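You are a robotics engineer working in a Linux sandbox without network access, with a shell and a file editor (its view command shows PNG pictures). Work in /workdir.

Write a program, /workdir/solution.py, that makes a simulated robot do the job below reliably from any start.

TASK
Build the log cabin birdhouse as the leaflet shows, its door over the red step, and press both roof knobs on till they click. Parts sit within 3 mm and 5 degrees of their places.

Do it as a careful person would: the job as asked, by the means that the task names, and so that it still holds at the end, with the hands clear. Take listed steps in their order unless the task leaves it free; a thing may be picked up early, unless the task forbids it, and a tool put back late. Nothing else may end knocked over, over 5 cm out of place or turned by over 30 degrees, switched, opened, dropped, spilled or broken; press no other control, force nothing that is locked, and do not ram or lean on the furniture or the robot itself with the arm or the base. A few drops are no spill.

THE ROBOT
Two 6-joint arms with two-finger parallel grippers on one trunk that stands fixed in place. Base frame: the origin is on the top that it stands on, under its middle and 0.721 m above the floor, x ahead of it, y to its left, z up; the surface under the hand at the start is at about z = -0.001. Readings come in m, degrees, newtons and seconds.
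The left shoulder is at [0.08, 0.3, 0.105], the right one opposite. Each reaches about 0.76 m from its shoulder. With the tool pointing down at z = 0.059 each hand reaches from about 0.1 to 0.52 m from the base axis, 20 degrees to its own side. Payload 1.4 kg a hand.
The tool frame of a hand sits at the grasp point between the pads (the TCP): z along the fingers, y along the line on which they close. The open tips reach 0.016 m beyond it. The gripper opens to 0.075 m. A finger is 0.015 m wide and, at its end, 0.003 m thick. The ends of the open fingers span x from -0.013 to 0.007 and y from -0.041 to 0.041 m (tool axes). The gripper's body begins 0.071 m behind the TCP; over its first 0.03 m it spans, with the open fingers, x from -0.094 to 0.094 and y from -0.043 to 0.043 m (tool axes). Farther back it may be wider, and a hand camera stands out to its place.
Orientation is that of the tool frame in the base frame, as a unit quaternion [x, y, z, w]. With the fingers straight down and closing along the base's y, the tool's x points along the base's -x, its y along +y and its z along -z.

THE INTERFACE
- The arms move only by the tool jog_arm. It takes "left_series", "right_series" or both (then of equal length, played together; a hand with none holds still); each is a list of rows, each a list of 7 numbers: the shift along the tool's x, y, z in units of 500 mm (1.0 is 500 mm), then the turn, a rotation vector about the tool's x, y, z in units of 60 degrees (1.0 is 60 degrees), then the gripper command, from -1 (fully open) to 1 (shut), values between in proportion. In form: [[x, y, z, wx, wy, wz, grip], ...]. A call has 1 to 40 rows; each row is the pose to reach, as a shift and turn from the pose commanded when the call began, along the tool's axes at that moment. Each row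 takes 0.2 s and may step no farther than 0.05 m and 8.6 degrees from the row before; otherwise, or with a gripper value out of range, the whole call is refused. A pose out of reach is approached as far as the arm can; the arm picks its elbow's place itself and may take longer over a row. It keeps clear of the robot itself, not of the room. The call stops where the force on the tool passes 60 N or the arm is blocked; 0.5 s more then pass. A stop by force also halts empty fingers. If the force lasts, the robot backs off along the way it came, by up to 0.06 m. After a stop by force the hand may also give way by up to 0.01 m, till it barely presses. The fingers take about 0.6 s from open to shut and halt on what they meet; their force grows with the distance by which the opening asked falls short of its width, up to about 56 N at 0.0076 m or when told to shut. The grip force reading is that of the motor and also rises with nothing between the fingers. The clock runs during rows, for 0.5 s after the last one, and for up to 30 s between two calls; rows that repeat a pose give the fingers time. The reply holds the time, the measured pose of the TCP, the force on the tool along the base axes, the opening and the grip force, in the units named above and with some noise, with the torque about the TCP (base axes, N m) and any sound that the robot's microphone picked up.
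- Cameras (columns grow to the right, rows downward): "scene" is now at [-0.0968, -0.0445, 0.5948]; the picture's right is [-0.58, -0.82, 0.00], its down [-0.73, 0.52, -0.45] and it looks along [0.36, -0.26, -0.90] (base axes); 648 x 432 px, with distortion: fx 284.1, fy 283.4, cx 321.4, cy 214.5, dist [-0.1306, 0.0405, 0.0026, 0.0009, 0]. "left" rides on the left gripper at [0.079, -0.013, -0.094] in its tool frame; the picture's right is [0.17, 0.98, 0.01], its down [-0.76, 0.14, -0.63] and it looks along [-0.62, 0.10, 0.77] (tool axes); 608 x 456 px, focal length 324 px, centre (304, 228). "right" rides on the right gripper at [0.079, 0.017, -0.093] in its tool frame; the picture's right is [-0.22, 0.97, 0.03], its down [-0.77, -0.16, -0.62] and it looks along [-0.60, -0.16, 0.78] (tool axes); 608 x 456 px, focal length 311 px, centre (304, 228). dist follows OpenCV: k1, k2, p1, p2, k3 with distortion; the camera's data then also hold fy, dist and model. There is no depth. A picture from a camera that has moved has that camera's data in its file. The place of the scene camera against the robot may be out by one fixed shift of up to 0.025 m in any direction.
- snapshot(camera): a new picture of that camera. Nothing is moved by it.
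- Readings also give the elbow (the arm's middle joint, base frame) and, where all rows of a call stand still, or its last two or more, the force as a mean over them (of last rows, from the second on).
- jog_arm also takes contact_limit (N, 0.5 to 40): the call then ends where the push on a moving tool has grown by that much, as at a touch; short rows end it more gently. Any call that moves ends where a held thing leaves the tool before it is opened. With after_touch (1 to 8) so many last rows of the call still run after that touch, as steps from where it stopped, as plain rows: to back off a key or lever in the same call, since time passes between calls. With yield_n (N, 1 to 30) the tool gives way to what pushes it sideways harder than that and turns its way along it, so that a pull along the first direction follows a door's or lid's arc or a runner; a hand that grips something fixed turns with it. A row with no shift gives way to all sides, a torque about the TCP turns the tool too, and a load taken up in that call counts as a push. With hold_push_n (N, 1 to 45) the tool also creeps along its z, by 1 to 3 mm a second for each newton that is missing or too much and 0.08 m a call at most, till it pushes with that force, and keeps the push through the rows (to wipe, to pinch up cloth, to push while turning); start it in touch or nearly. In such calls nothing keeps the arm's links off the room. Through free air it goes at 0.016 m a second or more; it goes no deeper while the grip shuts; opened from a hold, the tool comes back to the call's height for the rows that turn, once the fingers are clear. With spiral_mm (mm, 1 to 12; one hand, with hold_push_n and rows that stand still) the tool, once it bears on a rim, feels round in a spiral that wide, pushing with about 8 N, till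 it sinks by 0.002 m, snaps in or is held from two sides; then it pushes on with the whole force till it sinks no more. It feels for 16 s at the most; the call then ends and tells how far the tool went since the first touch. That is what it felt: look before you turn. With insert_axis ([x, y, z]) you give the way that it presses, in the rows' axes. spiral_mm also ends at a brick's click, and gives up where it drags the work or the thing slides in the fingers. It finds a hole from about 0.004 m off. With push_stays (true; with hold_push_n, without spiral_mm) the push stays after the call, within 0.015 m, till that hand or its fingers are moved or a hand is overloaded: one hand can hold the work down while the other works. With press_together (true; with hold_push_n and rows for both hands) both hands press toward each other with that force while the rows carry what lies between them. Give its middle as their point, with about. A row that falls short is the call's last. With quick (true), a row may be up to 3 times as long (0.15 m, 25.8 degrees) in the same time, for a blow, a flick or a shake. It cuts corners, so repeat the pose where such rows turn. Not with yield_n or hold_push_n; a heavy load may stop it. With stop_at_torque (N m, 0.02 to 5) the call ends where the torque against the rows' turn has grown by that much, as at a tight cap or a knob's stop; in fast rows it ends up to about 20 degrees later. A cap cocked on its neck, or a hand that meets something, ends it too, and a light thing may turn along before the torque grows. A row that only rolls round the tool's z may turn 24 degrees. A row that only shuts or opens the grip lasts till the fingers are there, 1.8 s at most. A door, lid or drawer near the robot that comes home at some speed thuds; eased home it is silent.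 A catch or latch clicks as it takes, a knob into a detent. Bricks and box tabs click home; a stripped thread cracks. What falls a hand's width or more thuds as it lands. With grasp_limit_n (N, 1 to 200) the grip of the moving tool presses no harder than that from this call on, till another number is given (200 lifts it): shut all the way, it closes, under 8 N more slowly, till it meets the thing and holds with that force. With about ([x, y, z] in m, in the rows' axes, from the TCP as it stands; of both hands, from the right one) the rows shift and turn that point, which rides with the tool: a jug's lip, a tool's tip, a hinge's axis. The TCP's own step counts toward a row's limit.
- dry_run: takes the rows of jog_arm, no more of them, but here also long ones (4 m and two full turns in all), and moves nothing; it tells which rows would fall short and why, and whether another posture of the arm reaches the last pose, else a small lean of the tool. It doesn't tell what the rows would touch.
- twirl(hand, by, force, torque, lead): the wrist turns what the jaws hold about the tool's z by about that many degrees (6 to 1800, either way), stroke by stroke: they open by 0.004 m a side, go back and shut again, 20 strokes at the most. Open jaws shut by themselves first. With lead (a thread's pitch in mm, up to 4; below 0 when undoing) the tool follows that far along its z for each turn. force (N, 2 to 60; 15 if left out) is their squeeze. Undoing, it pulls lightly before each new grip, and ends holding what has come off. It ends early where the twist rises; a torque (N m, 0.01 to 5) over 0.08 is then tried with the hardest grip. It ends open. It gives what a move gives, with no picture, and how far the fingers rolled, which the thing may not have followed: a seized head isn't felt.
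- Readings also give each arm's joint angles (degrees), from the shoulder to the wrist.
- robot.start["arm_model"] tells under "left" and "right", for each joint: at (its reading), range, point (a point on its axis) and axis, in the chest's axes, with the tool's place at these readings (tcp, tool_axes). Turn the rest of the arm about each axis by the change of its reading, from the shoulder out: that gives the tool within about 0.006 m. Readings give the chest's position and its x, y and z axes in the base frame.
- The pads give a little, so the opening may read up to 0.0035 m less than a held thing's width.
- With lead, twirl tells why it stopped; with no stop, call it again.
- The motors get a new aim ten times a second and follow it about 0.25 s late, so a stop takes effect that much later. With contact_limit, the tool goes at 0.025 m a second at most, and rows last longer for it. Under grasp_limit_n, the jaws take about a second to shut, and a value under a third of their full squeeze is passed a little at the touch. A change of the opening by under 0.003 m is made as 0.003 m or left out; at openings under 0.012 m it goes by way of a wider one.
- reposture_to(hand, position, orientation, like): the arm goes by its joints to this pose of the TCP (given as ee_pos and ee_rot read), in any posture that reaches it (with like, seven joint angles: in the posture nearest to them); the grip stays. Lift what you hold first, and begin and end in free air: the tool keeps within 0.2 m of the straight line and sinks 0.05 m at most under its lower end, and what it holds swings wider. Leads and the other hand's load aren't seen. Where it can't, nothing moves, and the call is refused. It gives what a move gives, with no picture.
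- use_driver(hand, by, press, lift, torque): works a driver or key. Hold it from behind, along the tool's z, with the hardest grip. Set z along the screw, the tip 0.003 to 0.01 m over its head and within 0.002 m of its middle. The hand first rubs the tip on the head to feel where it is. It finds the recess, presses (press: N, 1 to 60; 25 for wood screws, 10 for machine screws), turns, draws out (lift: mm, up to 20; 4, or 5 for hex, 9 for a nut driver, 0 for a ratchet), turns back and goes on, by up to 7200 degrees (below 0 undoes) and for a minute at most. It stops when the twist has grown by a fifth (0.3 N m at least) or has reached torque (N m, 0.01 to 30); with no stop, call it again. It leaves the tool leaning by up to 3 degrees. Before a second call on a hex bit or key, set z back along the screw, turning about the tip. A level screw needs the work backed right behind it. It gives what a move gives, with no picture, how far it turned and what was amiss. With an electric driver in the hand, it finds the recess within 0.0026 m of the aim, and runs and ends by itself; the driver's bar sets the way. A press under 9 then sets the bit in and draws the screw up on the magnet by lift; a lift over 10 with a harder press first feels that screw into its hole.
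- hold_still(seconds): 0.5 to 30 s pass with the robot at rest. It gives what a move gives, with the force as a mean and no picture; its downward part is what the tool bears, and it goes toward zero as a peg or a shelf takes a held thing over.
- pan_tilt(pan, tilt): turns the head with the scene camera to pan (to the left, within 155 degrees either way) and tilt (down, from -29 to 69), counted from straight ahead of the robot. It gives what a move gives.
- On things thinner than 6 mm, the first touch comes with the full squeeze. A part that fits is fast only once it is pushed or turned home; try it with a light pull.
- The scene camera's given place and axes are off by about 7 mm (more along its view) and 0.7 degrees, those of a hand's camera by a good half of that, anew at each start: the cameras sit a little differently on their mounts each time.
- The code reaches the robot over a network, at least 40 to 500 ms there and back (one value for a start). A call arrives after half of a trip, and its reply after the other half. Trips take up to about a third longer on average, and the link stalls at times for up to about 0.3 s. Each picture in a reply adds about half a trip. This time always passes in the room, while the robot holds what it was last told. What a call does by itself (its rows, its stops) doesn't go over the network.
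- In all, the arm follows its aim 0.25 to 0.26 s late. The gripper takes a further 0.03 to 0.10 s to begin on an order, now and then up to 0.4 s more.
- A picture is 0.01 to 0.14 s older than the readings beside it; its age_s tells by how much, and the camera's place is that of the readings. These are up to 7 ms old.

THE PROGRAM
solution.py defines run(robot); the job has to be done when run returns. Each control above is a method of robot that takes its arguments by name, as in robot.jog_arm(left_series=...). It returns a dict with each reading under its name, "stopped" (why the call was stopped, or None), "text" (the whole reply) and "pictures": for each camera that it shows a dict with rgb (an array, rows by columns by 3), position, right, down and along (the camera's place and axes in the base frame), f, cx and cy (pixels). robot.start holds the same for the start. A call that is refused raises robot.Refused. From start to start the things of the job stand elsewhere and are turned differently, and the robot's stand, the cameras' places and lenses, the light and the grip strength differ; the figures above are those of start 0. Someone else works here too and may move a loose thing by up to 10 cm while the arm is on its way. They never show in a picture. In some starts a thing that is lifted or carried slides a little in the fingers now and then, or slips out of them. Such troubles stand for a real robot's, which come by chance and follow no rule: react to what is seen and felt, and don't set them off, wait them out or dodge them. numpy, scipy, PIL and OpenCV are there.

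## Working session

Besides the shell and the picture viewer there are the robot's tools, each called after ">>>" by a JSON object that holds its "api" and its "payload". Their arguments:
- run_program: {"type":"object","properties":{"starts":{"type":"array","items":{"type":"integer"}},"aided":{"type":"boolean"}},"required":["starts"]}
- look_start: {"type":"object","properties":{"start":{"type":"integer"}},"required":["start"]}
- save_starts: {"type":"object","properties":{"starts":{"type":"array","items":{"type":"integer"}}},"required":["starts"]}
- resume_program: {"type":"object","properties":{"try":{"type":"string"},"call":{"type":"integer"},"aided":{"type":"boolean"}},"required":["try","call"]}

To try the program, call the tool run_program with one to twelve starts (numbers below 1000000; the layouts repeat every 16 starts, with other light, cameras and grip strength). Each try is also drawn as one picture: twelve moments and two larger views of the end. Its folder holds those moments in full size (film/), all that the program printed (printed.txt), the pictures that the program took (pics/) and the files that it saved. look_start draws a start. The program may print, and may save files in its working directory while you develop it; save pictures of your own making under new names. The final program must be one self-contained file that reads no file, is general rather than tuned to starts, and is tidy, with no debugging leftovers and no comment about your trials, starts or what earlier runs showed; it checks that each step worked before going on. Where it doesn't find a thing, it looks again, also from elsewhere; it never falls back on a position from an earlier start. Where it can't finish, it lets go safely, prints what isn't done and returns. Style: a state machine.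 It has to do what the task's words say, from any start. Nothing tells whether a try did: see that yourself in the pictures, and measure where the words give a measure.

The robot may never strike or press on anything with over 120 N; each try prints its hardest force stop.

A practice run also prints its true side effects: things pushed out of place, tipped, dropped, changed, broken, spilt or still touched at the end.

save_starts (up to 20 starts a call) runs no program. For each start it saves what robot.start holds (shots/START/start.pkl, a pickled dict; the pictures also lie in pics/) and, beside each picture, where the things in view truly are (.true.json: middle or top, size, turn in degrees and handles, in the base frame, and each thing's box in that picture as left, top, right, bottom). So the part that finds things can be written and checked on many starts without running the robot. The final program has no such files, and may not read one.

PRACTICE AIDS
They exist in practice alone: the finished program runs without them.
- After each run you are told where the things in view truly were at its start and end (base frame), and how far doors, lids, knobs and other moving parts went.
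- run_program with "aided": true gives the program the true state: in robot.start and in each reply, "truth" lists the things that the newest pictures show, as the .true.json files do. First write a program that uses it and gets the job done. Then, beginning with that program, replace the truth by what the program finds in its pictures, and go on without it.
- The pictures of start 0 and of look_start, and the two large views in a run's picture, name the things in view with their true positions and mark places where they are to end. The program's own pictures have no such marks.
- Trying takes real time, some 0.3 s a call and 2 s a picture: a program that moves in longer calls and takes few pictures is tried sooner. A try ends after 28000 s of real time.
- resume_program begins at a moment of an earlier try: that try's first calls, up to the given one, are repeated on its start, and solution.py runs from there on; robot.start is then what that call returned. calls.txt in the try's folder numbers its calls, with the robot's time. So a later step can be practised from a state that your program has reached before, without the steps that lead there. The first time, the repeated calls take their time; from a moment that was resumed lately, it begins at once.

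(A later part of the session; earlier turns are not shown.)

>>> {"api": "resume_program", "payload": {"try": "038_start163", "call": 564, "aided": true}}

```text
start 163: the program ran to its end; ended at 844 s after 1 calls; force stops 0; side effects: wren door is still touched; picture: runs/039_start163/film.png
truly, at the start (base frame, m): birdhouse floor middle [0.334, -0.283, 0.012], turned 83.0 degrees; long log middle [0.355, -0.756, 0.015], turned -8.0 degrees; long log middle [0.359, -0.704, 0.015], turned -3.0 degrees; short log middle [0.433, -0.134, 0.015], turned -7.0 degrees; short log middle [0.437, -0.072, 0.015], turned -3.0 degrees; long log middle [0.373, -0.638, 0.015], turned -13.0 degrees; long log middle [0.373, -0.602, 0.015], turned 168.0 degrees; short log middle [0.448, -0.021, 0.015], turned 3.0 degrees; short log middle [0.444, 0.021, 0.015], turned -1.0 degrees; long log middle [0.386, -0.551, 0.015], turned -13.0 degrees; long log middle [0.375, -0.511, 0.015], turned -11.0 degrees; short log middle [0.428, 0.07, 0.015], turned 8.0 degrees; short log middle [0.426, 0.133, 0.015], turned -1.0 degrees; door gable middle [0.322, -0.062, 0.053], turned -107.0 degrees; plain gable middle [0.242, -0.059, 0.053], turned -89.0 degrees; birdhouse roof middle [0.173, -0.68, 0.042], turned 81.0 degrees
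truly, at the end (base frame, m): birdhouse floor middle [0.334, -0.283, 0.012], turned 83.0 degrees; long log middle [0.363, -0.287, 0.065], turned 82.0 degrees; long log middle [0.274, -0.275, 0.045], turned 82.0 degrees; short log middle [0.311, -0.339, 0.035], turned -8.0 degrees; long log middle [0.273, -0.275, 0.065], turned 82.0 degrees; long log middle [0.363, -0.287, 0.045], turned -98.0 degrees; short log middle [0.327, -0.223, 0.035], turned -8.0 degrees; short log middle [0.31, -0.338, 0.055], turned -8.0 degrees; long log middle [0.274, -0.275, 0.025], turned 82.0 degrees; long log middle [0.363, -0.287, 0.025], turned 82.0 degrees; short log middle [0.326, -0.223, 0.055], turned -8.0 degrees; short log middle [0.326, -0.223, 0.075], turned -7.0 degrees; door gable middle [0.32, -0.065, 0.054], turned -107.0 degrees; plain gable middle [0.242, -0.059, 0.053], turned -89.0 degrees; birdhouse roof middle [0.173, -0.68, 0.042], turned 81.0 degrees; roof knob middle [0.295, 0.116, 0.015], turned -5.0 degrees
{'t': 843.4, 'left_ee_pos': [0.196, 0.5038, 0.2193], 'left_elbow': [0.058, 0.2971, 0.368], 'right_ee_pos': [0.3107, -0.0829, 0.0756], 'right_ee_rot': [-0.566, 0.825, -0.003, 0.005], 'right_force': [-1.1, -0.6, -0.2], 'right_joint angles': [44.3, 22.0, 0.0, 89.4, 68.0, 90.4, -24.6], 'right_elbow': [0.145, -0.2171, 0.35]}
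{'name': 'birdhouse floor', 'centre': [0.334, -0.283, 0.012], 'size': [0.19, 0.192, 0.026], 'yaw': 83.0, 'tilt': 0, 'foot_top_z': [-0.001, 0.025]}
{'name': 'door gable', 'centre': [0.32, -0.065, 0.054], 'size': [0.17, 0.02, 0.096], 'yaw': -107.0, 'tilt': 0, 'foot_top_z': [0.006, 0.102]}
{'name': 'plain gable', 'centre': [0.242, -0.059, 0.053], 'size': [0.17, 0.02, 0.096], 'yaw': -89.0, 'tilt': 0, 'foot_top_z': [0.005, 0.101]}
```

>>> {"api": "resume_program", "payload": {"try": "038_start163", "call": 566, "aided": true}}

```text
start 163: the program ran to its end; ended at 848 s after 1 calls; force stops 0; side effects: wren door is still touched; picture: runs/040_start163/film.png
truly, at the start (base frame, m): birdhouse floor middle [0.334, -0.283, 0.012], turned 83.0 degrees; long log middle [0.355, -0.756, 0.015], turned -8.0 degrees; long log middle [0.359, -0.704, 0.015], turned -3.0 degrees; short log middle [0.433, -0.134, 0.015], turned -7.0 degrees; short log middle [0.437, -0.072, 0.015], turned -3.0 degrees; long log middle [0.373, -0.638, 0.015], turned -13.0 degrees; long log middle [0.373, -0.602, 0.015], turned 168.0 degrees; short log middle [0.448, -0.021, 0.015], turned 3.0 degrees; short log middle [0.444, 0.021, 0.015], turned -1.0 degrees; long log middle [0.386, -0.551, 0.015], turned -13.0 degrees; long log middle [0.375, -0.511, 0.015], turned -11.0 degrees; short log middle [0.428, 0.07, 0.015], turned 8.0 degrees; short log middle [0.426, 0.133, 0.015], turned -1.0 degrees; door gable middle [0.322, -0.062, 0.053], turned -107.0 degrees; plain gable middle [0.242, -0.059, 0.053], turned -89.0 degrees; birdhouse roof middle [0.173, -0.68, 0.042], turned 81.0 degrees
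truly, at the end (base frame, m): birdhouse floor middle [0.344, -0.41, 0.012], turned 76.0 degrees; long log middle [0.372, -0.42, 0.065], turned 75.0 degrees; long log middle [0.285, -0.397, 0.045], turned 76.0 degrees; short log middle [0.315, -0.464, 0.035], turned -14.0 degrees; short log middle [0.314, -0.465, 0.075], turned -15.0 degrees; long log middle [0.285, -0.398, 0.065], turned 75.0 degrees; long log middle [0.372, -0.419, 0.045], turned -104.0 degrees; short log middle [0.343, -0.352, 0.035], turned -14.0 degrees; short log middle [0.314, -0.465, 0.055], turned -14.0 degrees; long log middle [0.285, -0.396, 0.025], turned 76.0 degrees; long log middle [0.372, -0.418, 0.025], turned 76.0 degrees; short log middle [0.343, -0.353, 0.055], turned -14.0 degrees; short log middle [0.343, -0.354, 0.075], turned -14.0 degrees; door gable middle [0.332, -0.303, 0.144], turned -98.0 degrees; plain gable middle [0.242, -0.059, 0.053], turned -89.0 degrees; birdhouse roof middle [0.169, -0.707, 0.042], turned 78.0 degrees
{'t': 847.2, 'left_ee_pos': [0.196, 0.5037, 0.2193], 'left_elbow': [0.058, 0.2971, 0.368], 'right_ee_pos': [0.3308, -0.3239, 0.1652], 'right_ee_rot': [-0.629, 0.777, -0.008, 0.026], 'right_force': [-1.4, -1.0, -0.6], 'right_joint angles': [3.3, -0.3, 0.0, 95.5, 81.9, 89.0, -74.6], 'right_elbow': [0.079, -0.2991, 0.369]}
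{'name': 'birdhouse floor', 'centre': [0.344, -0.41, 0.012], 'size': [0.19, 0.192, 0.026], 'yaw': 76.0, 'tilt': 0, 'foot_top_z': [-0.001, 0.025]}
{'name': 'door gable', 'centre': [0.334, -0.302, 0.145], 'size': [0.17, 0.02, 0.096], 'yaw': -98.0, 'tilt': 2, 'foot_top_z': [0.094, 0.196]}
{'name': 'plain gable', 'centre': [0.242, -0.059, 0.053], 'size': [0.17, 0.02, 0.096], 'yaw': -89.0, 'tilt': 0, 'foot_top_z': [0.005, 0.101]}
```

```bash
cd /workdir && cat m/e_arm.py
```

```text
# ------------------------------------------------------------------------------------- arms

class Setback(Exception):
    """A step didn't go as planned."""


def ramp(start, end, step):
    """Evenly spaced values after start up to end, no more than step apart."""
    count = max(1, int(np.ceil(np.max(np.abs(end - start) / step))))
    return [start + (end - start) * (i + 1) / count for i in range(count)]


class Arm:
    """One arm: where its tool truly is, and how to get it elsewhere.

    The true pose differs from the motors' by joint offsets, sag and gearing, which the belief
    estimates, and by a small rest (drift) that is forgotten as the arm moves on.
    """

    MODEL_SIGMAS = np.r_[[2.0] * 6, [0.2] * 3, [0.004] * 6]
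    DRIFT_SIGMAS = spread(0.7, 0.25)
    MIDDLE = np.array([0, 25, 90, 65, 90, 0])
    STIFFNESS = np.array([80, 80, 80, 10, 10, 10])
    PATH_STEPS = np.array([1.5, 1.5, 2, 3, 3, 5])
    FULL_OPENING = 0.075

    def __init__(self, robot, side, base):
        self.robot, self.side, self.base, self.belief = robot, side, base, base.belief
        self.model, self.drift = (side, "model"), (side, "drift")
        self.belief.reset(self.model, self.MODEL_SIGMAS)
        self.belief.reset(self.drift, self.DRIFT_SIGMAS)
        self.q, self.grip, self.clicks = None, -1.0, 0
        self.held, self.held_width = None, 0
        self.read(robot.start)
        self.mount = inverse(forward(side, self.q)) @ camera_pose(robot.start["pictures"][side])
        self.camera = Body(self.belief, self, self.mount, spread(3.5, 0.45))
        self.command, self.lead, self.lag = None, np.zeros(6), np.full((2, 6), 0.35)
        self.half_view = (robot.start["pictures"][side]["cy"] - 13) / robot.start["pictures"][side]["f"]
        self.hands, self.calibrated = {}, False

    # Readings and the model

    def read(self, reply):
        self.opening = reply[self.side + "_grip_width"]
        self.reply, self.force = reply, np.array(reply[self.side + "_force"])  #dev
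        heard = str(reply.get("heard"))
        self.clicks = max(0, self.clicks + heard.count("snap") + heard.count("click") - heard.count("pop"))
        rotation = Rotation.from_quat(reply[self.side + "_ee_rot"]).as_matrix()
        q = solve_joints(self.side, frame(rotation, reply[self.side + "_ee_pos"]))
        self.update(np.delete(reply[self.side + "_joint angles"], 2) if q is None else q)

    def update(self, q):
        if self.q is not None:
            self.belief.fade(self.drift, self.DRIFT_SIGMAS, np.exp(-(norm(q - self.q) + 0.1) / 60))
        self.q, self.torques = q, gravity_torques(self.side, q)

    def joint_errors(self, q, torques):
        model = self.belief[self.model]
        return model[:6] + np.r_[0, model[6:9] * torques, 0, 0] + model[9:] * (q - self.MIDDLE)

    def pose_at(self, q, torques=None):
        errors = self.joint_errors(q, gravity_torques(self.side, q) if torques is None else torques)
        return self.base.pose() @ forward(self.side, q + errors) @ from_twist(self.belief[self.drift])

    def pose(self):
        return self.pose_at(self.q, self.torques)

    def keys(self):
        return [self.model, self.drift] + self.base.keys()

    def angles_for(self, pose, margin=1.2):
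        """Motor angles that bring the tool to a pose, or None if they pass a limit."""
        q = solve_joints(self.side, inverse(self.base.pose()) @ pose @ inverse(from_twist(self.belief[self.drift])))
        if q is None or q[2] < 28 or q[3] > JOINT_HIGH[3] + 8:
            return None
        rough = q - self.belief[self.model][:6]
        q = q - self.joint_errors(rough, gravity_torques(self.side, rough))
        return q if (q > JOINT_LOW + margin).all() and (q < JOINT_HIGH - margin).all() else None

    def bearing(self, q, point, force):
        """The aim with which the joints, standing at q, push a point of the tool straight down."""
        heights = np.array([transform(self.pose_at(q + step), point)[2] for step in 0.01 * np.eye(7, 6)])
        levers = (heights[6] - heights[:6]) / np.radians(0.01)
        return q + np.degrees(force * levers / self.STIFFNESS)

    def polar(self, azimuth, radius, height):
        """A level pose, given as seen from the shoulder; the azimuth grows toward the other arm."""
        return shift(*SHOULDER[self.side][:2], height) @ turn(Z, MIRROR[self.side] * azimuth) @ shift(radius)

    def outward(self, position):
        return unit((position - SHOULDER[self.side]) * [1, 1, 0])

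    def leaning(self, pose, pivot=None, most=45, axis=None, margin=1.2):
        """The pose with the tool leant outward just enough to be reached, or None."""
        pivot = pose[:3, 3] if pivot is None else pivot
        best = np.cross(self.outward(pivot), [0, 0, 1])
        axis = best if axis is None else axis * np.sign(axis @ best)
        for degrees in np.r_[np.arange(0, min(most, 12), 0.5), np.arange(min(most, 12), most + 0.1, 1.5)]:
            leant = shift(*pivot) @ from_twist(np.r_[0, 0, 0, axis * np.radians(degrees)]) @ shift(*-pivot) @ pose
            if self.angles_for(leant, margin) is not None:
                return leant
        return None

    # Planning

    def hand(self, opening):
        """Clouds of the finger ends and of the rest of the hand, and the hand's outline for vision."""
        opening = round(opening * 500) / 500
        if opening not in self.hands:
            cloud = hand_shape(opening, FINGER).cloud(0.004)
            bulk = hand_shape(opening, FINGER).cloud(0.008)
            camera = camera_shape(self.mount[:3, 3]).cloud(0.008)
            self.hands[opening] = (cloud[cloud[:, 2] > -0.02], np.vstack([bulk[bulk[:, 2] < -0.02], camera]),
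                                   hand_shape(max(opening - 0.003, 0), WIDE_FINGER))
        return self.hands[opening]

    def fits(self, pose, relief, opening, margin=0.002, load=None):
        """Whether the hand, and a load (a cloud in the tool's frame), keep clear at that pose."""
        tips, bulk, _ = self.hand(opening)
        if load is not None:
            tips = np.vstack([tips, load])
        return (relief.gap(transform(pose, tips), margin) > margin - 0.002
                and relief.gap(transform(pose, bulk), margin + 0.004) > margin + 0.002 and self.clears_pole(pose, opening))

    def clears_pole(self, pose, opening):
        tips, bulk, _ = self.hand(opening)
        return pole_distance(transform(pose, tips)) > 0.045 and pole_distance(transform(pose, bulk)) > 0.052

    def pole_room(self, q, opening):
        """How much farther the hand is from the pole than the robot, going by its motors, lets it come."""
        return pole_distance(transform(forward(self.side, q), self.hand(opening)[1])) - 0.056

    def links_fit(self, q, relief):
        joints = [transform(self.base.pose(), f[:3, 3]) for f in link_frames(self.side, q)[:4]]
        points = np.vstack([np.linspace(a, b, 8) for a, b in zip(joints, joints[1:])])
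        outer = points[norm(points[:, :2] - SHOULDER[self.side][:2]) > 0.13]
        return relief.gap(outer, 0.04) > 0.05 and pole_distance(points) > 0.088

    def nearest(self, pose):
        """The pose, leant and drawn in as far as it takes to reach it; None if that doesn't do."""
        for back in np.arange(8) * 0.01:
            leant = self.leaning(shift(*-back * self.outward(pose[:3, 3])) @ pose)
            if leant is not None and self.clears_pole(leant, self.opening):
                return leant
        return None

    def climb(self, pose, height):
        """Joint angles on the way up to a height."""
        path = []
        for z in ramp(pose[2, 3], height, 0.015) if height > pose[2, 3] else []:
            leant = self.nearest(shift(z=z - pose[2, 3]) @ pose)
            if leant is None:
                return None
            pose = frame(pose[:3, :3], leant[:3, 3])
            path.append(self.angles_for(leant))
        return path

    def route(self, goal, relief):
        """A clear path to a pose: up, across and down, as low as can be; None if there is none."""
        start, end = self.pose(), self.angles_for(goal)
        load = transform(self.held.local(), self.held.kind.shape.cloud(0.005)) if self.held else None

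        def clear(path, margin):
            return all(self.fits(self.pose_at(q), relief, self.opening, margin, load)
                       and self.links_fit(q, relief) for q in path)

        if end is None or not clear([end], 0.002):
            return None
        heights = (0, 0.1, 0.13, 0.16, 0.19, 0.22, 0.25, 0.28, 0.32)
        for roundabout, height in itertools.product((False, True) if self.held else (False,), heights):
            up, down = self.climb(start, height), self.climb(goal, height)
            if up is None or down is None:
                continue
            down = down[::-1] + [end]
            for across in self.crossings(([self.q] + up)[-1], down[0], roundabout):
                margin = 0.014 if len(across) > 10 or height else 0.008
                if clear(across, margin) and clear(down, 0.002) and self.permits(up + across + down[1:]):
                    return up + across + down[1:]
        return None

    def crossings(self, start, end, roundabout):
        """Ways between two postures: the straight one, then those round the pole or, if asked for, round anything."""
        firsts, seconds = ([q] + (self.detours(q) if roundabout or pole_distance(self.pose_at(q)[:3, 3]) < 0.2 else [])
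                           for q in (start, end))
        firsts += [np.r_[start[0], end[1:]]] * roundabout
        for first, second in itertools.product(firsts, seconds):
            legs = [(a, b) for a, b in ((start, first), (first, second), (second, end)) if a is not b]
            yield [q for a, b in legs for q in ramp(a, b, self.PATH_STEPS)]

    def detours(self, q):
        """Postures near one: drawn in, moved aside or moved out."""
        pose = self.pose_at(q)
        inward = -self.outward(pose[:3, 3])
        aside = np.cross(inward, [0, 0, 1])
        moves = (0.1 * inward, 0.15 * inward, 0.07 * aside, -0.07 * aside, -0.05 * inward)
        poses = [self.nearest(shift(*move) @ pose) for move in moves]
        return [self.angles_for(pose) for pose in poses if pose is not None]

    # Moving

    def call(self, name, **arguments):
        reply = getattr(self.robot, name)(**arguments)
        self.read(reply)
        return reply

    def anchor(self):
        """Makes the commanded pose a known one: the one where the tool is."""
        self.command = forward(self.side, np.clip(self.q, JOINT_LOW + 0.5, JOINT_HIGH - 0.5))
        self.call("reposture_to", hand=self.side, position=self.command[:3, 3].tolist(),
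                  orientation=Rotation.from_matrix(self.command[:3, :3]).as_quat().tolist())
        self.lead = solve_joints(self.side, self.command) - self.q

    def series(self, poses):
        """The rows for commanded poses, which are given in the motors' frame."""
        if self.command is None:
            self.anchor()
        twists = [to_twist(inverse(self.command) @ pose) / spread(500, 60) for pose in poses]
        return {self.side + "_series": [twist.tolist() + [self.grip] for twist in twists]}

    def permits(self, path):
        """Whether the robot would follow joint angles without meeting itself."""
        poses = [forward(self.side, q) for q in path[::-1 - len(path) // 16]][::-1]
        return "meet" not in self.robot.dry_run(**self.series(poses))["text"]

    def grips(self, width):
        return abs(self.opening + 0.0005 - width) < 0.003

    def jog(self, poses):
        for first in range(0, len(poses), 40):
            reply = self.call("jog_arm", **self.series(poses[first:first + 40]))
            stopped = reply["stopped"] or ("hand out of reach" in reply["text"] and "a pose is out of reach")
            self.command = None if stopped else poses[first:first + 40][-1]
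            if stopped:
                raise Setback(stopped)
            if self.held and not self.grips(self.held_width):
                raise Setback(f"the {self.held.kind.name} has left the fingers")

    def follow(self, path, pace=0.035, free=True):
        """Follows joint angles, aiming ahead of them by the joints' friction."""
        if self.command is None:
            self.anchor()
        aims, last, ways = [], self.q, np.zeros(6, int)
        for q in path:
            moving = np.abs(q - last) > 0.04
            ways[moving] = np.sign(q - last)[moving]
            last = np.where(moving, q, last)
            self.lead = np.where(moving, ways * self.lag[(ways > 0).astype(int), range(6)], self.lead)
            aims.append(np.clip(last + self.lead, JOINT_LOW + 0.2, JOINT_HIGH - 0.2))
        self.jog(self.rows_along(aims, pace))
        if free:
            if np.abs(aims[-1] - self.q - self.lead).max() > 1.5:
                dbg('   late', aims[-1] - self.q - self.lead, self.q)  #dev
                self.jog([self.command] * 4)
            self.lead = aims[-1] - self.q
            if np.abs(self.lead).max() > 4:
                dbg('   SHORT', self.lead)  #dev
                self.command = None
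                raise Setback("the arm fell short")
            for joint in np.flatnonzero(ways):
                way = int(ways[joint] > 0)
                self.lag[way, joint] += 0.7 * (np.clip(self.lead[joint] * ways[joint], -1.5, 2.2) - self.lag[way, joint])

    def rows_along(self, aims, pace):
        """Commanded poses along joint angles, at most pace (m) apart and easing in and out."""
        aims = np.array([solve_joints(self.side, self.command), *aims])
        poses = [forward(self.side, q) for q in aims]
        steps = np.array([to_twist(inverse(a) @ b) for a, b in zip(poses, poses[1:])])
        lengths = np.maximum(norm(steps[:, :3]) / pace, np.degrees(norm(steps[:, 3:])) / (190 * pace))
        way = np.r_[0, np.cumsum(lengths + 1e-9)]
        count = int(way[-1]) + (3 if way[-1] > 1 else 1)
        speeds = np.minimum(1, np.minimum(np.arange(count) + 1, count - np.arange(count)) / 2)
        marks = np.cumsum(speeds) / speeds.sum() * way[-1]
        return [forward(self.side, [np.interp(mark, way, joint) for joint in aims.T]) for mark in marks]

    def line(self, goal):
        """Joint angles along the straight way to a pose."""
        if goal is None:
            raise Setback("a pose is out of reach")
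        start = self.pose()
        twist = to_twist(inverse(start) @ goal)
        path = [self.angles_for(start @ from_twist(step), 0.3) for step in ramp(np.zeros(6), twist, spread(6, 2))]
        if path[-1] is None:
            raise Setback("a pose is out of reach")
        return [q for q in path if q is not None]

    def move(self, goal, pace=0.012, free=True):
        self.follow(self.line(goal), pace, free)

    def rise(self, height, pose=None):
        """Goes straight up from a pose, or from where the tool is."""
        pose = self.pose() if pose is None else pose
        path = self.climb(pose, pose[2, 3] + height)
        if path:
            self.follow(path, 0.012)

    def reach(self, goals, relief, pace=0.04):
        """Travels to the first of the poses to which there is a clear way; False if there is none."""
        for goal in goals:
            path = None if goal is None else self.route(goal, relief)
            if path:
                self.follow(path, 0.75 * pace if self.held else pace)
                return True
        return False

    def settle(self, goal, tolerance, points=np.zeros((1, 3)), tries=8):
        """Corrects the joints till points of the tool lie within tolerance of their places, seen from above."""
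        for attempt in range(tries):
            miss = transform(self.pose(), points) - transform(goal, points)
            dbg('     settle', miss.ravel() * 1000, self.lead, level=2)  #dev
            if (np.abs(miss * [1, 1, 0.3]) < tolerance * (1 + attempt / tries)).all():
                return
            wanted = self.line(goal)[-1]
            off = np.abs(wanted - self.q) > np.degrees(tolerance / np.array([0.6, 0.6, 0.5, 0.5, 0.35, 0.12]))
            self.follow([np.where(off, wanted, self.q)])

    def push(self, touch, point, force):
        """Bears straight down with a point of the tool, which met the work at the pose touch."""
        sunk = (transform(touch, point) - transform(self.pose(), point))[2]
        q = self.angles_for(shift(z=-sunk) @ touch, -5)
        if q is None or sunk > 0.021:
            self.command = None
            raise Setback("the fingers slid off")
        aim = np.clip(self.bearing(q, point, force) + self.lead, JOINT_LOW + 0.2, JOINT_HIGH - 0.2)
        rows = self.rows_along([aim], 0.005)
        self.jog(rows + rows[-1:])

    def set_fingers(self, opening):
        if self.command is None:
            self.anchor()
        self.grip = float(max(-1, 1 - 2 * opening / self.FULL_OPENING))
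        self.jog([self.command] * 3)

    def clear_view(self):
        """Shuts empty fingers, so that they hide little."""
        if not self.held and self.opening > 0.01:
            self.set_fingers(0.002)

    def let_go(self):
        self.held = None
        self.set_fingers(self.held_width + 0.01)

    def lay_down(self, relief):
        """Lowers the part in hand onto whatever is under it, and lets go."""
        self.move(shift(z=-relief.gap(self.held.cloud(0.005), 0)) @ self.pose(), 0.005, free=False)
        self.held.attach(WORLD, self.held.pose(), spread(3, 3))
        self.let_go()

    def look(self, bodies):
        """A picture, taken again for as long as the arm hasn't come to rest."""
        for _ in range(4):
            before = self.pose()
            data = self.robot.snapshot(camera=self.side)["pictures"][self.side]
            q = solve_joints(self.side, camera_pose(data) @ inverse(self.mount))
            self.update(self.q if q is None else q)
            if norm((self.pose() - before)[:3, 3]) < 0.001:
                break
            dbg('   MOVING', (self.pose() - before)[:3, 3] * 1000)  #dev
        return View(data, self.camera, bodies, self.hand(self.opening)[2])
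```

```bash
cd /workdir && cp final_b.py solution.py && cat m/d_map.py && cat m/z_dev.py && cat hck.py
```

```text
# -------------------------------------------------------------------------------------- map

class Belief:
    """A Kalman filter over the errors of all poses, kept in one block for each key."""

    def __init__(self):
        self.mean, self.covariance, self.blocks = np.zeros(0), np.zeros((0, 0)), {}

    def __getitem__(self, key):
        return self.mean[self.blocks[key]]

    def reset(self, key, sigmas):
        if key not in self.blocks:
            self.blocks[key] = slice(len(self.mean), len(self.mean) + len(sigmas))
            self.mean, self.covariance = (np.pad(a, (0, len(sigmas))) for a in (self.mean, self.covariance))
        self.fade(key, sigmas, 0)

    def fade(self, key, sigmas, keep):
        """Keeps only that share of what is known about a block."""
        block = self.blocks[key]
        self.mean[block] *= keep
        self.covariance[block] *= keep
        self.covariance[:, block] *= keep
        self.loosen(key, sigmas * np.sqrt(1 - keep ** 2))

    def loosen(self, key, sigmas):
        block = self.blocks[key]
        self.covariance[block, block] += np.diag(sigmas ** 2)

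    def loosen_together(self, effects):
        """Allows for unknown causes; effects tells for each key what one sigma of each does to it."""
        index = np.r_[tuple(self.blocks[key] for key in effects)]
        root = np.vstack(list(effects.values()))
        self.covariance[np.ix_(index, index)] += root @ root.T

    def linearise(self, body, viewer):
        """The body's pose in the viewer's frame, the errors it depends on, and its Jacobian."""
        def relative():
            return inverse(viewer.pose()) @ body.pose()

        keys = set(body.keys()) ^ set(viewer.keys())
        index = np.sort(np.r_[tuple(self.blocks[key] for key in keys)])
        pose, columns = relative(), []
        for i in index:
            self.mean[i] += 1e-6
            change = inverse(pose) @ relative()
            self.mean[i] -= 1e-6
            columns.append([*change[:3, 3], change[2, 1], change[0, 2], change[1, 0]])
        return pose, index, np.array(columns).T / 1e-6

    def predict(self, body, viewer):
        pose, index, jacobian = self.linearise(body, viewer)
        return pose, jacobian @ self.covariance[np.ix_(index, index)] @ jacobian.T

    def fuse(self, body, viewer, fit, noise):
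        start = self.mean.copy()
        for _ in range(2):
            pose, index, jacobian = self.linearise(body, viewer)
            residual = to_twist(inverse(fit.pose) @ pose) + jacobian @ (start - self.mean)[index]
            cross = self.covariance[:, index] @ jacobian.T
            gain = cross @ np.linalg.inv(np.eye(6) + fit.information @ (jacobian @ cross[index] + noise))
            self.mean = start + gain @ (fit.gradient - fit.information @ residual)
        self.covariance -= gain @ fit.information @ cross.T
        self.covariance = (self.covariance + self.covariance.T) / 2


class World:
    """The root of all frames."""

    def pose(self):
        return np.eye(4)

    def keys(self):
        return []


WORLD = World()


class Body:
    """A frame that is fixed to a parent, up to an error that the belief estimates."""

    def __init__(self, belief, parent, nominal, sigmas):
        self.belief = belief
        self.attach(parent, nominal, sigmas)

    def attach(self, parent, nominal, sigmas):
        self.parent, self.nominal = parent, nominal
        self.belief.reset(self, sigmas)

    def loosen(self, sigmas, pivot=np.eye(4)):
        """Allows for a move along and about the axes of a pivot in the body's frame."""
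        self.belief.loosen_together({self: adjoint(pivot) * sigmas})

    def local(self):
        return self.nominal @ from_twist(self.belief[self])

    def pose(self):
        return self.parent.pose() @ self.local()

    def keys(self):
        return [self] + self.parent.keys()

    def position(self):
        return self.pose()[:3, 3]


class Thing(Body):
    """A body that can be seen."""

    def __init__(self, belief, kind, pose, sigmas):
        super().__init__(belief, WORLD, pose, sigmas)
        self.kind, self.door_marks, self.failures, self.fallen = kind, [], [], False

    def cloud(self, spacing):
        return transform(self.pose(), self.kind.shape.cloud(spacing))


class View:
    """One picture from a camera, through which things are measured."""

    SLACK = np.diag(spread(0.7, 0.4) ** 2)

    def __init__(self, data, camera, things, hand=None):
        self.picture, self.camera, self.things, self.hand = Picture(data), camera, things, hand
        self.belief = camera.belief

    def relative(self, thing):
        return inverse(self.camera.pose()) @ thing.pose()

    def distance(self, thing):
        return norm(self.relative(thing)[:3, 3])

    def screens(self, skip):
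        """Shapes and poses of what may stand between the camera and the things to be skipped."""
        back, middle = inverse(self.camera.pose()), skip[0].position()
        screens = [(thing.kind.shape, back @ thing.pose()) for thing in self.things
                   if thing not in skip and norm(thing.position() - middle) < 0.3]
        return screens + self.hand_screen()

    def hand_screen(self):
        return [(self.hand, inverse(self.camera.local()))] if self.hand else []

    def cover_hand(self):
        for shape, pose in self.hand_screen():
            for hull in shape.hulls:
                self.picture.cover(transform(pose, hull.points))

    def outline(self, thing):
        """What should be in sight of a thing."""
        return Outline(self.picture, thing.kind.shape, self.relative(thing), self.screens([thing]))

    def find(self, thing, shape=None, screens=None):
        """The fit of a thing; None if the picture doesn't show it where it should be."""
        pose, covariance = self.belief.predict(thing, self.camera)
        screens = self.screens([thing]) if screens is None else screens
        fit = locate(self.picture, shape or thing.kind.shape, pose, 1.5 * covariance + self.SLACK, screens)
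        trace_fit(self, thing, shape or thing.kind.shape, pose, covariance, fit, screens)  #dev
        return fit if fit.score > 0.6 and (fit.match > 0.33 or fit.score + fit.match > 1.08) else None

    def measure(self, thing, shape=None, screens=None, floor=spread(0.12, 0.12), stretch=0.003):
        """Finds a thing and updates the belief."""
        fit = self.find(thing, shape, screens)
        if fit:
            self.accept(thing, fit, floor, stretch)
        return fit

    def accept(self, thing, fit, floor=spread(0.12, 0.12), stretch=0.003):
        """Takes a fit in, allowing for an error (floor) and for one along the line of sight (stretch)."""
        pose, covariance = self.belief.predict(thing, self.camera)
        change = to_twist(inverse(pose) @ fit.pose)
        ray = np.r_[inverse(fit.pose)[:3, 3] * stretch, 0, 0, 0]
        noise = np.diag(floor ** 2) + np.outer(ray, ray)
        scatter = np.linalg.inv(fit.information + np.linalg.inv(self.SLACK))
        if change @ np.linalg.solve(covariance + noise + scatter, change) > 25:
            dbg('   surprise', name_of(thing), change * U)  #dev
            thing.loosen(np.abs(change) * [1, 1, thing.parent is not WORLD, 1, 1, 1])
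        self.belief.fuse(thing, self.camera, fit, noise)


POLE = np.linspace([0, 0, 0], [-0.16, 0, 0.56], 15)


def pole_distance(points):
    """How near the points come to the axis of the pole that carries the head."""
    return norm(np.cross(points, POLE[-1])).min() / norm(POLE[-1])


class Relief:
    """The heights of everything on the table, for planning moves."""

    CELL = 0.002
    CORNER = np.array([-0.6, -1.05])
    CELLS = np.array([700, 1000])

    def __init__(self, clouds, ground):
        points = np.vstack(clouds)
        self.heights = np.full(self.CELLS, ground, np.float32)
        np.maximum.at(self.heights, self.cells(points), points[:, 2])
        self.widened = {}

    def cells(self, points):
        cell = np.clip(((points[..., :2] - self.CORNER) / self.CELL).astype(int), 0, self.CELLS - 1)
        return cell[..., 0], cell[..., 1]

    def under(self, points):
        return self.heights[self.cells(points)]

    def gap(self, points, margin):
        """The least height of the points over what lies within the margin of them."""
        if margin not in self.widened:
            size = 2 * round(margin / self.CELL) + 1
            self.widened[margin] = cv2.dilate(self.heights, cv2.getStructuringElement(cv2.MORPH_ELLIPSE, (size, size)))
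        return (points[..., 2] - self.widened[margin][self.cells(points)]).min(initial=1)


# dev
import pickle, time, io, os, zlib
U = np.r_[[1000] * 3, [57.2958] * 3]
np.set_printoptions(precision=1, suppress=True, linewidth=200)
TRACE, LINES, T0, CALLS, PICS, CK = [], [], time.time(), [0], [], {}
CAP = 3600
LIMIT, RESUME, TRUTH, TRUTHS, TFLOOR = 99, None, [], [], []
def dev_truth(b, acc=None):
    if not TRUTH: return
    for _, _, tr in TRUTHS[-6:]:
        for t in (tr['things'] if isinstance(tr, dict) else tr):
            if 'floor' in t['name']: TFLOOR[:] = [shift(t['centre'][0], t['centre'][1], t['foot_top_z'][0]) @ turn(Z, t['yaw']) @ shift(y=0.016)]
    out = {} if acc is None else acc
    for t in (TRUTH[0]['things'] if isinstance(TRUTH[0], dict) else TRUTH[0]) if TFLOOR else ():
        p = transform(inverse(TFLOOR[0]), np.array(t['centre']))
        for s in b.slots:
            n = s.nominal[:3, 3] + [0, 0, 0.048 if s.kind is GABLE else s.kind.height / 2 - s.kind.rest]
            if s.part and s.kind.name in t['name'] and 'tray' not in t['name'] and ('knob' in t['name']) == (s.kind is KNOB) and np.abs(p - n).max() < 0.009:
                out[s.name] = ((p - n) * 1000).round(1).tolist() + ['WRONG'] * (s.kind is GABLE and ('door' in t['name']) != s.door)
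    dbg('   TRUTH', {k: out[k] for k in [s.name for s in b.slots if s.name in out][-3:]})
    return out
def dbg(*a, level=1):
    LINES.append(' '.join(str(x) for x in a))
def name_of(b):
    if not hasattr(b, 'kind'): return 'body'
    return b.kind.name + '@%d,%d' % tuple(b.position()[:2] * 1000)
def trace_fit(view, body, shape, pose, cov, fit, screens):
    ch = to_twist(inverse(pose) @ fit.pose) * U
    dbg('     fit', getattr(view, 'no', '?'), name_of(body), 'n=%d sc=%.2f m=%.2f' % (fit.count, fit.score, fit.match), ch, 'sd', np.sqrt(np.diag(cov)) * U)
    o0 = Outline(view.picture, shape, pose, screens)
    TRACE.append(dict(no=getattr(view, 'no', None), name=name_of(body), prior=o0.pixels.astype(np.float16), pose=fit.pose, cam=view.camera.pose(), score=fit.score,
                      px=view.picture.project(transform(fit.pose, fit.outline.points)).astype(np.float32), w=fit.weights.astype(np.float16) if fit.count else np.zeros(len(fit.outline))))
_vi = View.__init__
def _view_init(self, data, *a, **k):
    _vi(self, data, *a, **k); self.no = len(PICS)
    PICS.append(dict({k: v for k, v in data.items() if k != 'rgb'}, png=cv2.imencode('.jpg', data['rgb'][:, :, ::-1], [cv2.IMWRITE_JPEG_QUALITY, 97, cv2.IMWRITE_JPEG_SAMPLING_FACTOR, cv2.IMWRITE_JPEG_SAMPLING_FACTOR_444])[1], cam=self.camera.pose()))
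View.__init__ = _view_init
class Counted:
    def __init__(self, robot): self.__dict__['r'] = robot
    def __getattr__(self, n):
        f = getattr(self.r, n)
        if n in ('start', 'Refused'): return f
        def g(**k):
            CALLS[0] += 1; r = f(**k)
            if n == 'snapshot' and 'truth' in r: TRUTH[:] = [r['truth']]; TRUTHS.append((CALLS[0], len(PICS), r['truth']))
            for l in r.get('text', '').splitlines():
                if n != 'snapshot' and not l.startswith(('t:', 'left_', 'right_', 'chest', 'head pan', 'right joints', 'left joints', 'every row', 'stops so far')): dbg('   SAID', l[:300], [k for k in r if 'sound' in k or 'hear' in k])
            return r
        return g
def _named(robot):
    d = {k: v for k, v in globals().items() if isinstance(v, (type, Kind, World))}; d['robot'] = robot
    return {k: v for k, v in d.items() if not isinstance(v, type) or v.__module__ == Kind.__module__}
def dev_save(b, state):
    ids = {id(v): k for k, v in _named(b.robot).items()}; f = io.BytesIO(); p = pickle.Pickler(f)
    p.persistent_id = lambda o: ids.get(id(o)); keep = [(a.hands, a.reply) for a in b.bench.arms]
    for a in b.bench.arms: a.hands, a.reply = {}, {'t': a.reply['t'], 'text': a.reply['text']}
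    p.dump(({k: v for k, v in b.__dict__.items() if k != 'target'}, state.__name__))
    for a, k in zip(b.bench.arms, keep): a.hands, a.reply = k
    return zlib.compress(f.getvalue(), 1)
def dev_load(b, blob):
    u = pickle.Unpickler(io.BytesIO(zlib.decompress(blob))); u.persistent_load = _named(b.robot).get
    d, name = u.load(); b.__dict__.update(d); return getattr(b, name)
def dev_resume(b, state):
    if RESUME is None: return state
    CALLS[0] = RESUME[0]; return dev_load(b, RESUME[1])
DROP, DROPDATA, DROPSLOTS, DROPLOG, RNG = [None], False, None, [], [None]
_jog = Arm.jog
def _drop_jog(self, poses):
    if self.held and DROP[0] is not None:
        DROP[0] -= len(poses)
        if DROP[0] < 0:
            k = min(len(poses) + DROP[0], 30); DROP[0] = None; poses = poses[:k + 2]
            s = self.series(poses); rows = s[self.side + '_series']; wide = float(1 - 2 * (self.held.kind.width + 0.005) / 0.075)
            for r in rows[k:]: r[6] = wide
            rows += [rows[-1][:6] + [wide]] * 2 + [rows[-1][:6] + [1.0]] * 2
            self.call('jog_arm', **s); self.command = poses[-1]
            dbg('   DEVDROP', name_of(self.held), 'z', round(self.held.position()[2] * 1000))
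            raise Setback('DEV drop')
    _jog(self, poses)
Arm.jog = _drop_jog
def dev_drops(b):
    bench = b.bench; real = b.target
    order = [b.slot.kind, GABLE, KNOB, LONG_LOG, SHORT_LOG, GABLE, KNOB, LONG_LOG, SHORT_LOG, ROOF]
    for n, kind in enumerate(order):
        try:
            slot = next(s for s in b.slots if s.part is None and s.kind is kind)
            b.target = real if n == 0 else (lambda: bench.house.pose() @ slot.nominal)
            b.plan = best_plan(bench, bench.loose(kind), b.target(), b.spots)
            if b.plan is None or b.plan.arm is bench.left: continue
            state = b.approach; DROP[0] = int(RNG[0].integers(17, 32) if n == 0 else RNG[0].integers(4, 18))
            while state.__name__ in ('approach', 'grasp', 'carry') + ('seat',) * (n == 0): state = state()
            if bench.right.held: DROP[0] = 0; bench.right.jog([bench.right.command] * 2)
        except (Setback, b.robot.Refused, IndexError) as e:
            dbg('!!', e)
        DROP[0] = None; part = bench.right.held
        if part:
            pose = part.pose(); bench.right.held = None; bench.things.remove(part); kind.count -= 1; first = len(PICS); cks = []
            try:
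                bench.right.rise(0.03)
                for aside, distance in ((0, 0.27), (50, 0.22)):
                    view = b.viewpoint(bench.right, pose[:3, 3] * [1, 1, 0], aside, distance)
                    if view: bench.register(view); cks.append((len(PICS) - 1, dev_save(b, b.choose)))
            except (Setback, b.robot.Refused) as e: dbg('!!', e)
            DROPLOG.append((kind.name, pose, cks)); pickle.dump(DROPLOG, open('drops.pkl', 'wb'))
STRESS = 0
def dev_attempt(b, attempt):
    if STRESS and attempt == 0 and b.plan.part.kind in (*LOGS, GABLE):
        if RNG[0] is None: dev_hook(b, None)
        a = RNG[0].uniform(0, 6.283); b.nudge = STRESS * MM * np.array([np.cos(a), np.sin(a), 0]); dbg('   STRESS', b.nudge * 1000); return 0.001
    return attempt
def dev_hook(b, state):
    if RNG[0] is None: RNG[:] = [np.random.default_rng(int(abs(b.bench.right.mount[0, 3]) * 1e9))]; RNG.append(int(RNG[0].integers(0, 7)))
    if DROPSLOTS and len(RNG) == 2: RNG.append(int(RNG[0].choice(DROPSLOTS)))
    if DROPSLOTS and state and state.__name__ == 'grasp' and len(b.bench.mounted) == RNG[2]:
        RNG[2] = -1; DROP[0] = int(RNG[0].integers(6, 20)); print('drop', b.slot.name, DROP[0])
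    if DROPDATA and state and state.__name__ == 'choose' and len(b.bench.mounted) >= RNG[1]: return dev_drops(b)
    if state and state.__name__ in ('choose', 'seat', 'recover', 'press'): CK[CALLS[0]] = dev_save(b, state)
    return None if len(b.bench.mounted) >= LIMIT or time.time() - T0 > CAP else state
def run(robot):
    b = Builder.__new__(Builder)
    try:
        robot = Counted(robot)
        if RESUME is None: b.__init__(robot)
        else: b.robot = robot
        b.run()
    except Exception:
        import traceback; traceback.print_exc(); dbg(traceback.format_exc())
    try:
        if 'truth' in robot.start and b.bench.house:
            acc = {}; b.bench.overview(-35, 60)
            for _, _, tr in TRUTHS[-4:]: TRUTH[:] = [tr]; dev_truth(b, acc)
            w = max(acc, key=lambda k: norm(np.array(acc[k][:3]))); dbg('FINAL', acc)
            print('final', len(acc), 'worst', w, acc[w], 'WRONG' * ('WRONG' in str(acc)))
    except Exception as e: print('eval', repr(e))
    for a in b.bench.arms: dbg(a.side, 'model', a.belief[a.model][:9].round(2).tolist(), 'cam', a.belief[a.camera] * U, 'lag', a.lag.round(2).tolist())
    print('placed', sum(s.part is not None for s in b.slots), 'pictures', len(PICS), 'real %.0f cpu %.0f' % (time.time() - T0, time.process_time()), 'sim', max(a.reply['t'] for a in b.bench.arms))
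    open('dbg.txt', 'w').write('\n'.join(LINES)); pickle.dump((PICS, TRACE), open('trace.pkl', 'wb')); pickle.dump(CK, open('ck.pkl', 'wb')); pickle.dump(TRUTHS, open('truth.pkl', 'wb'))
# load a checkpoint offline: B=ck(run,call)
__name__='x';exec(open('dv.py').read());exec(open('m/z_dev.py').read())
class Stub:
    Refused=KeyError
    def dry_run(s,**k): return {'text':''}
def ck(run,call):
    C=pickle.load(open(f'runs/{run}/ck.pkl','rb'));c=max(k for k in C if k<=call);B=Builder.__new__(Builder);B.robot=Stub();st=dev_load(B,C[c]);print('at',c,st.__name__);return B
```

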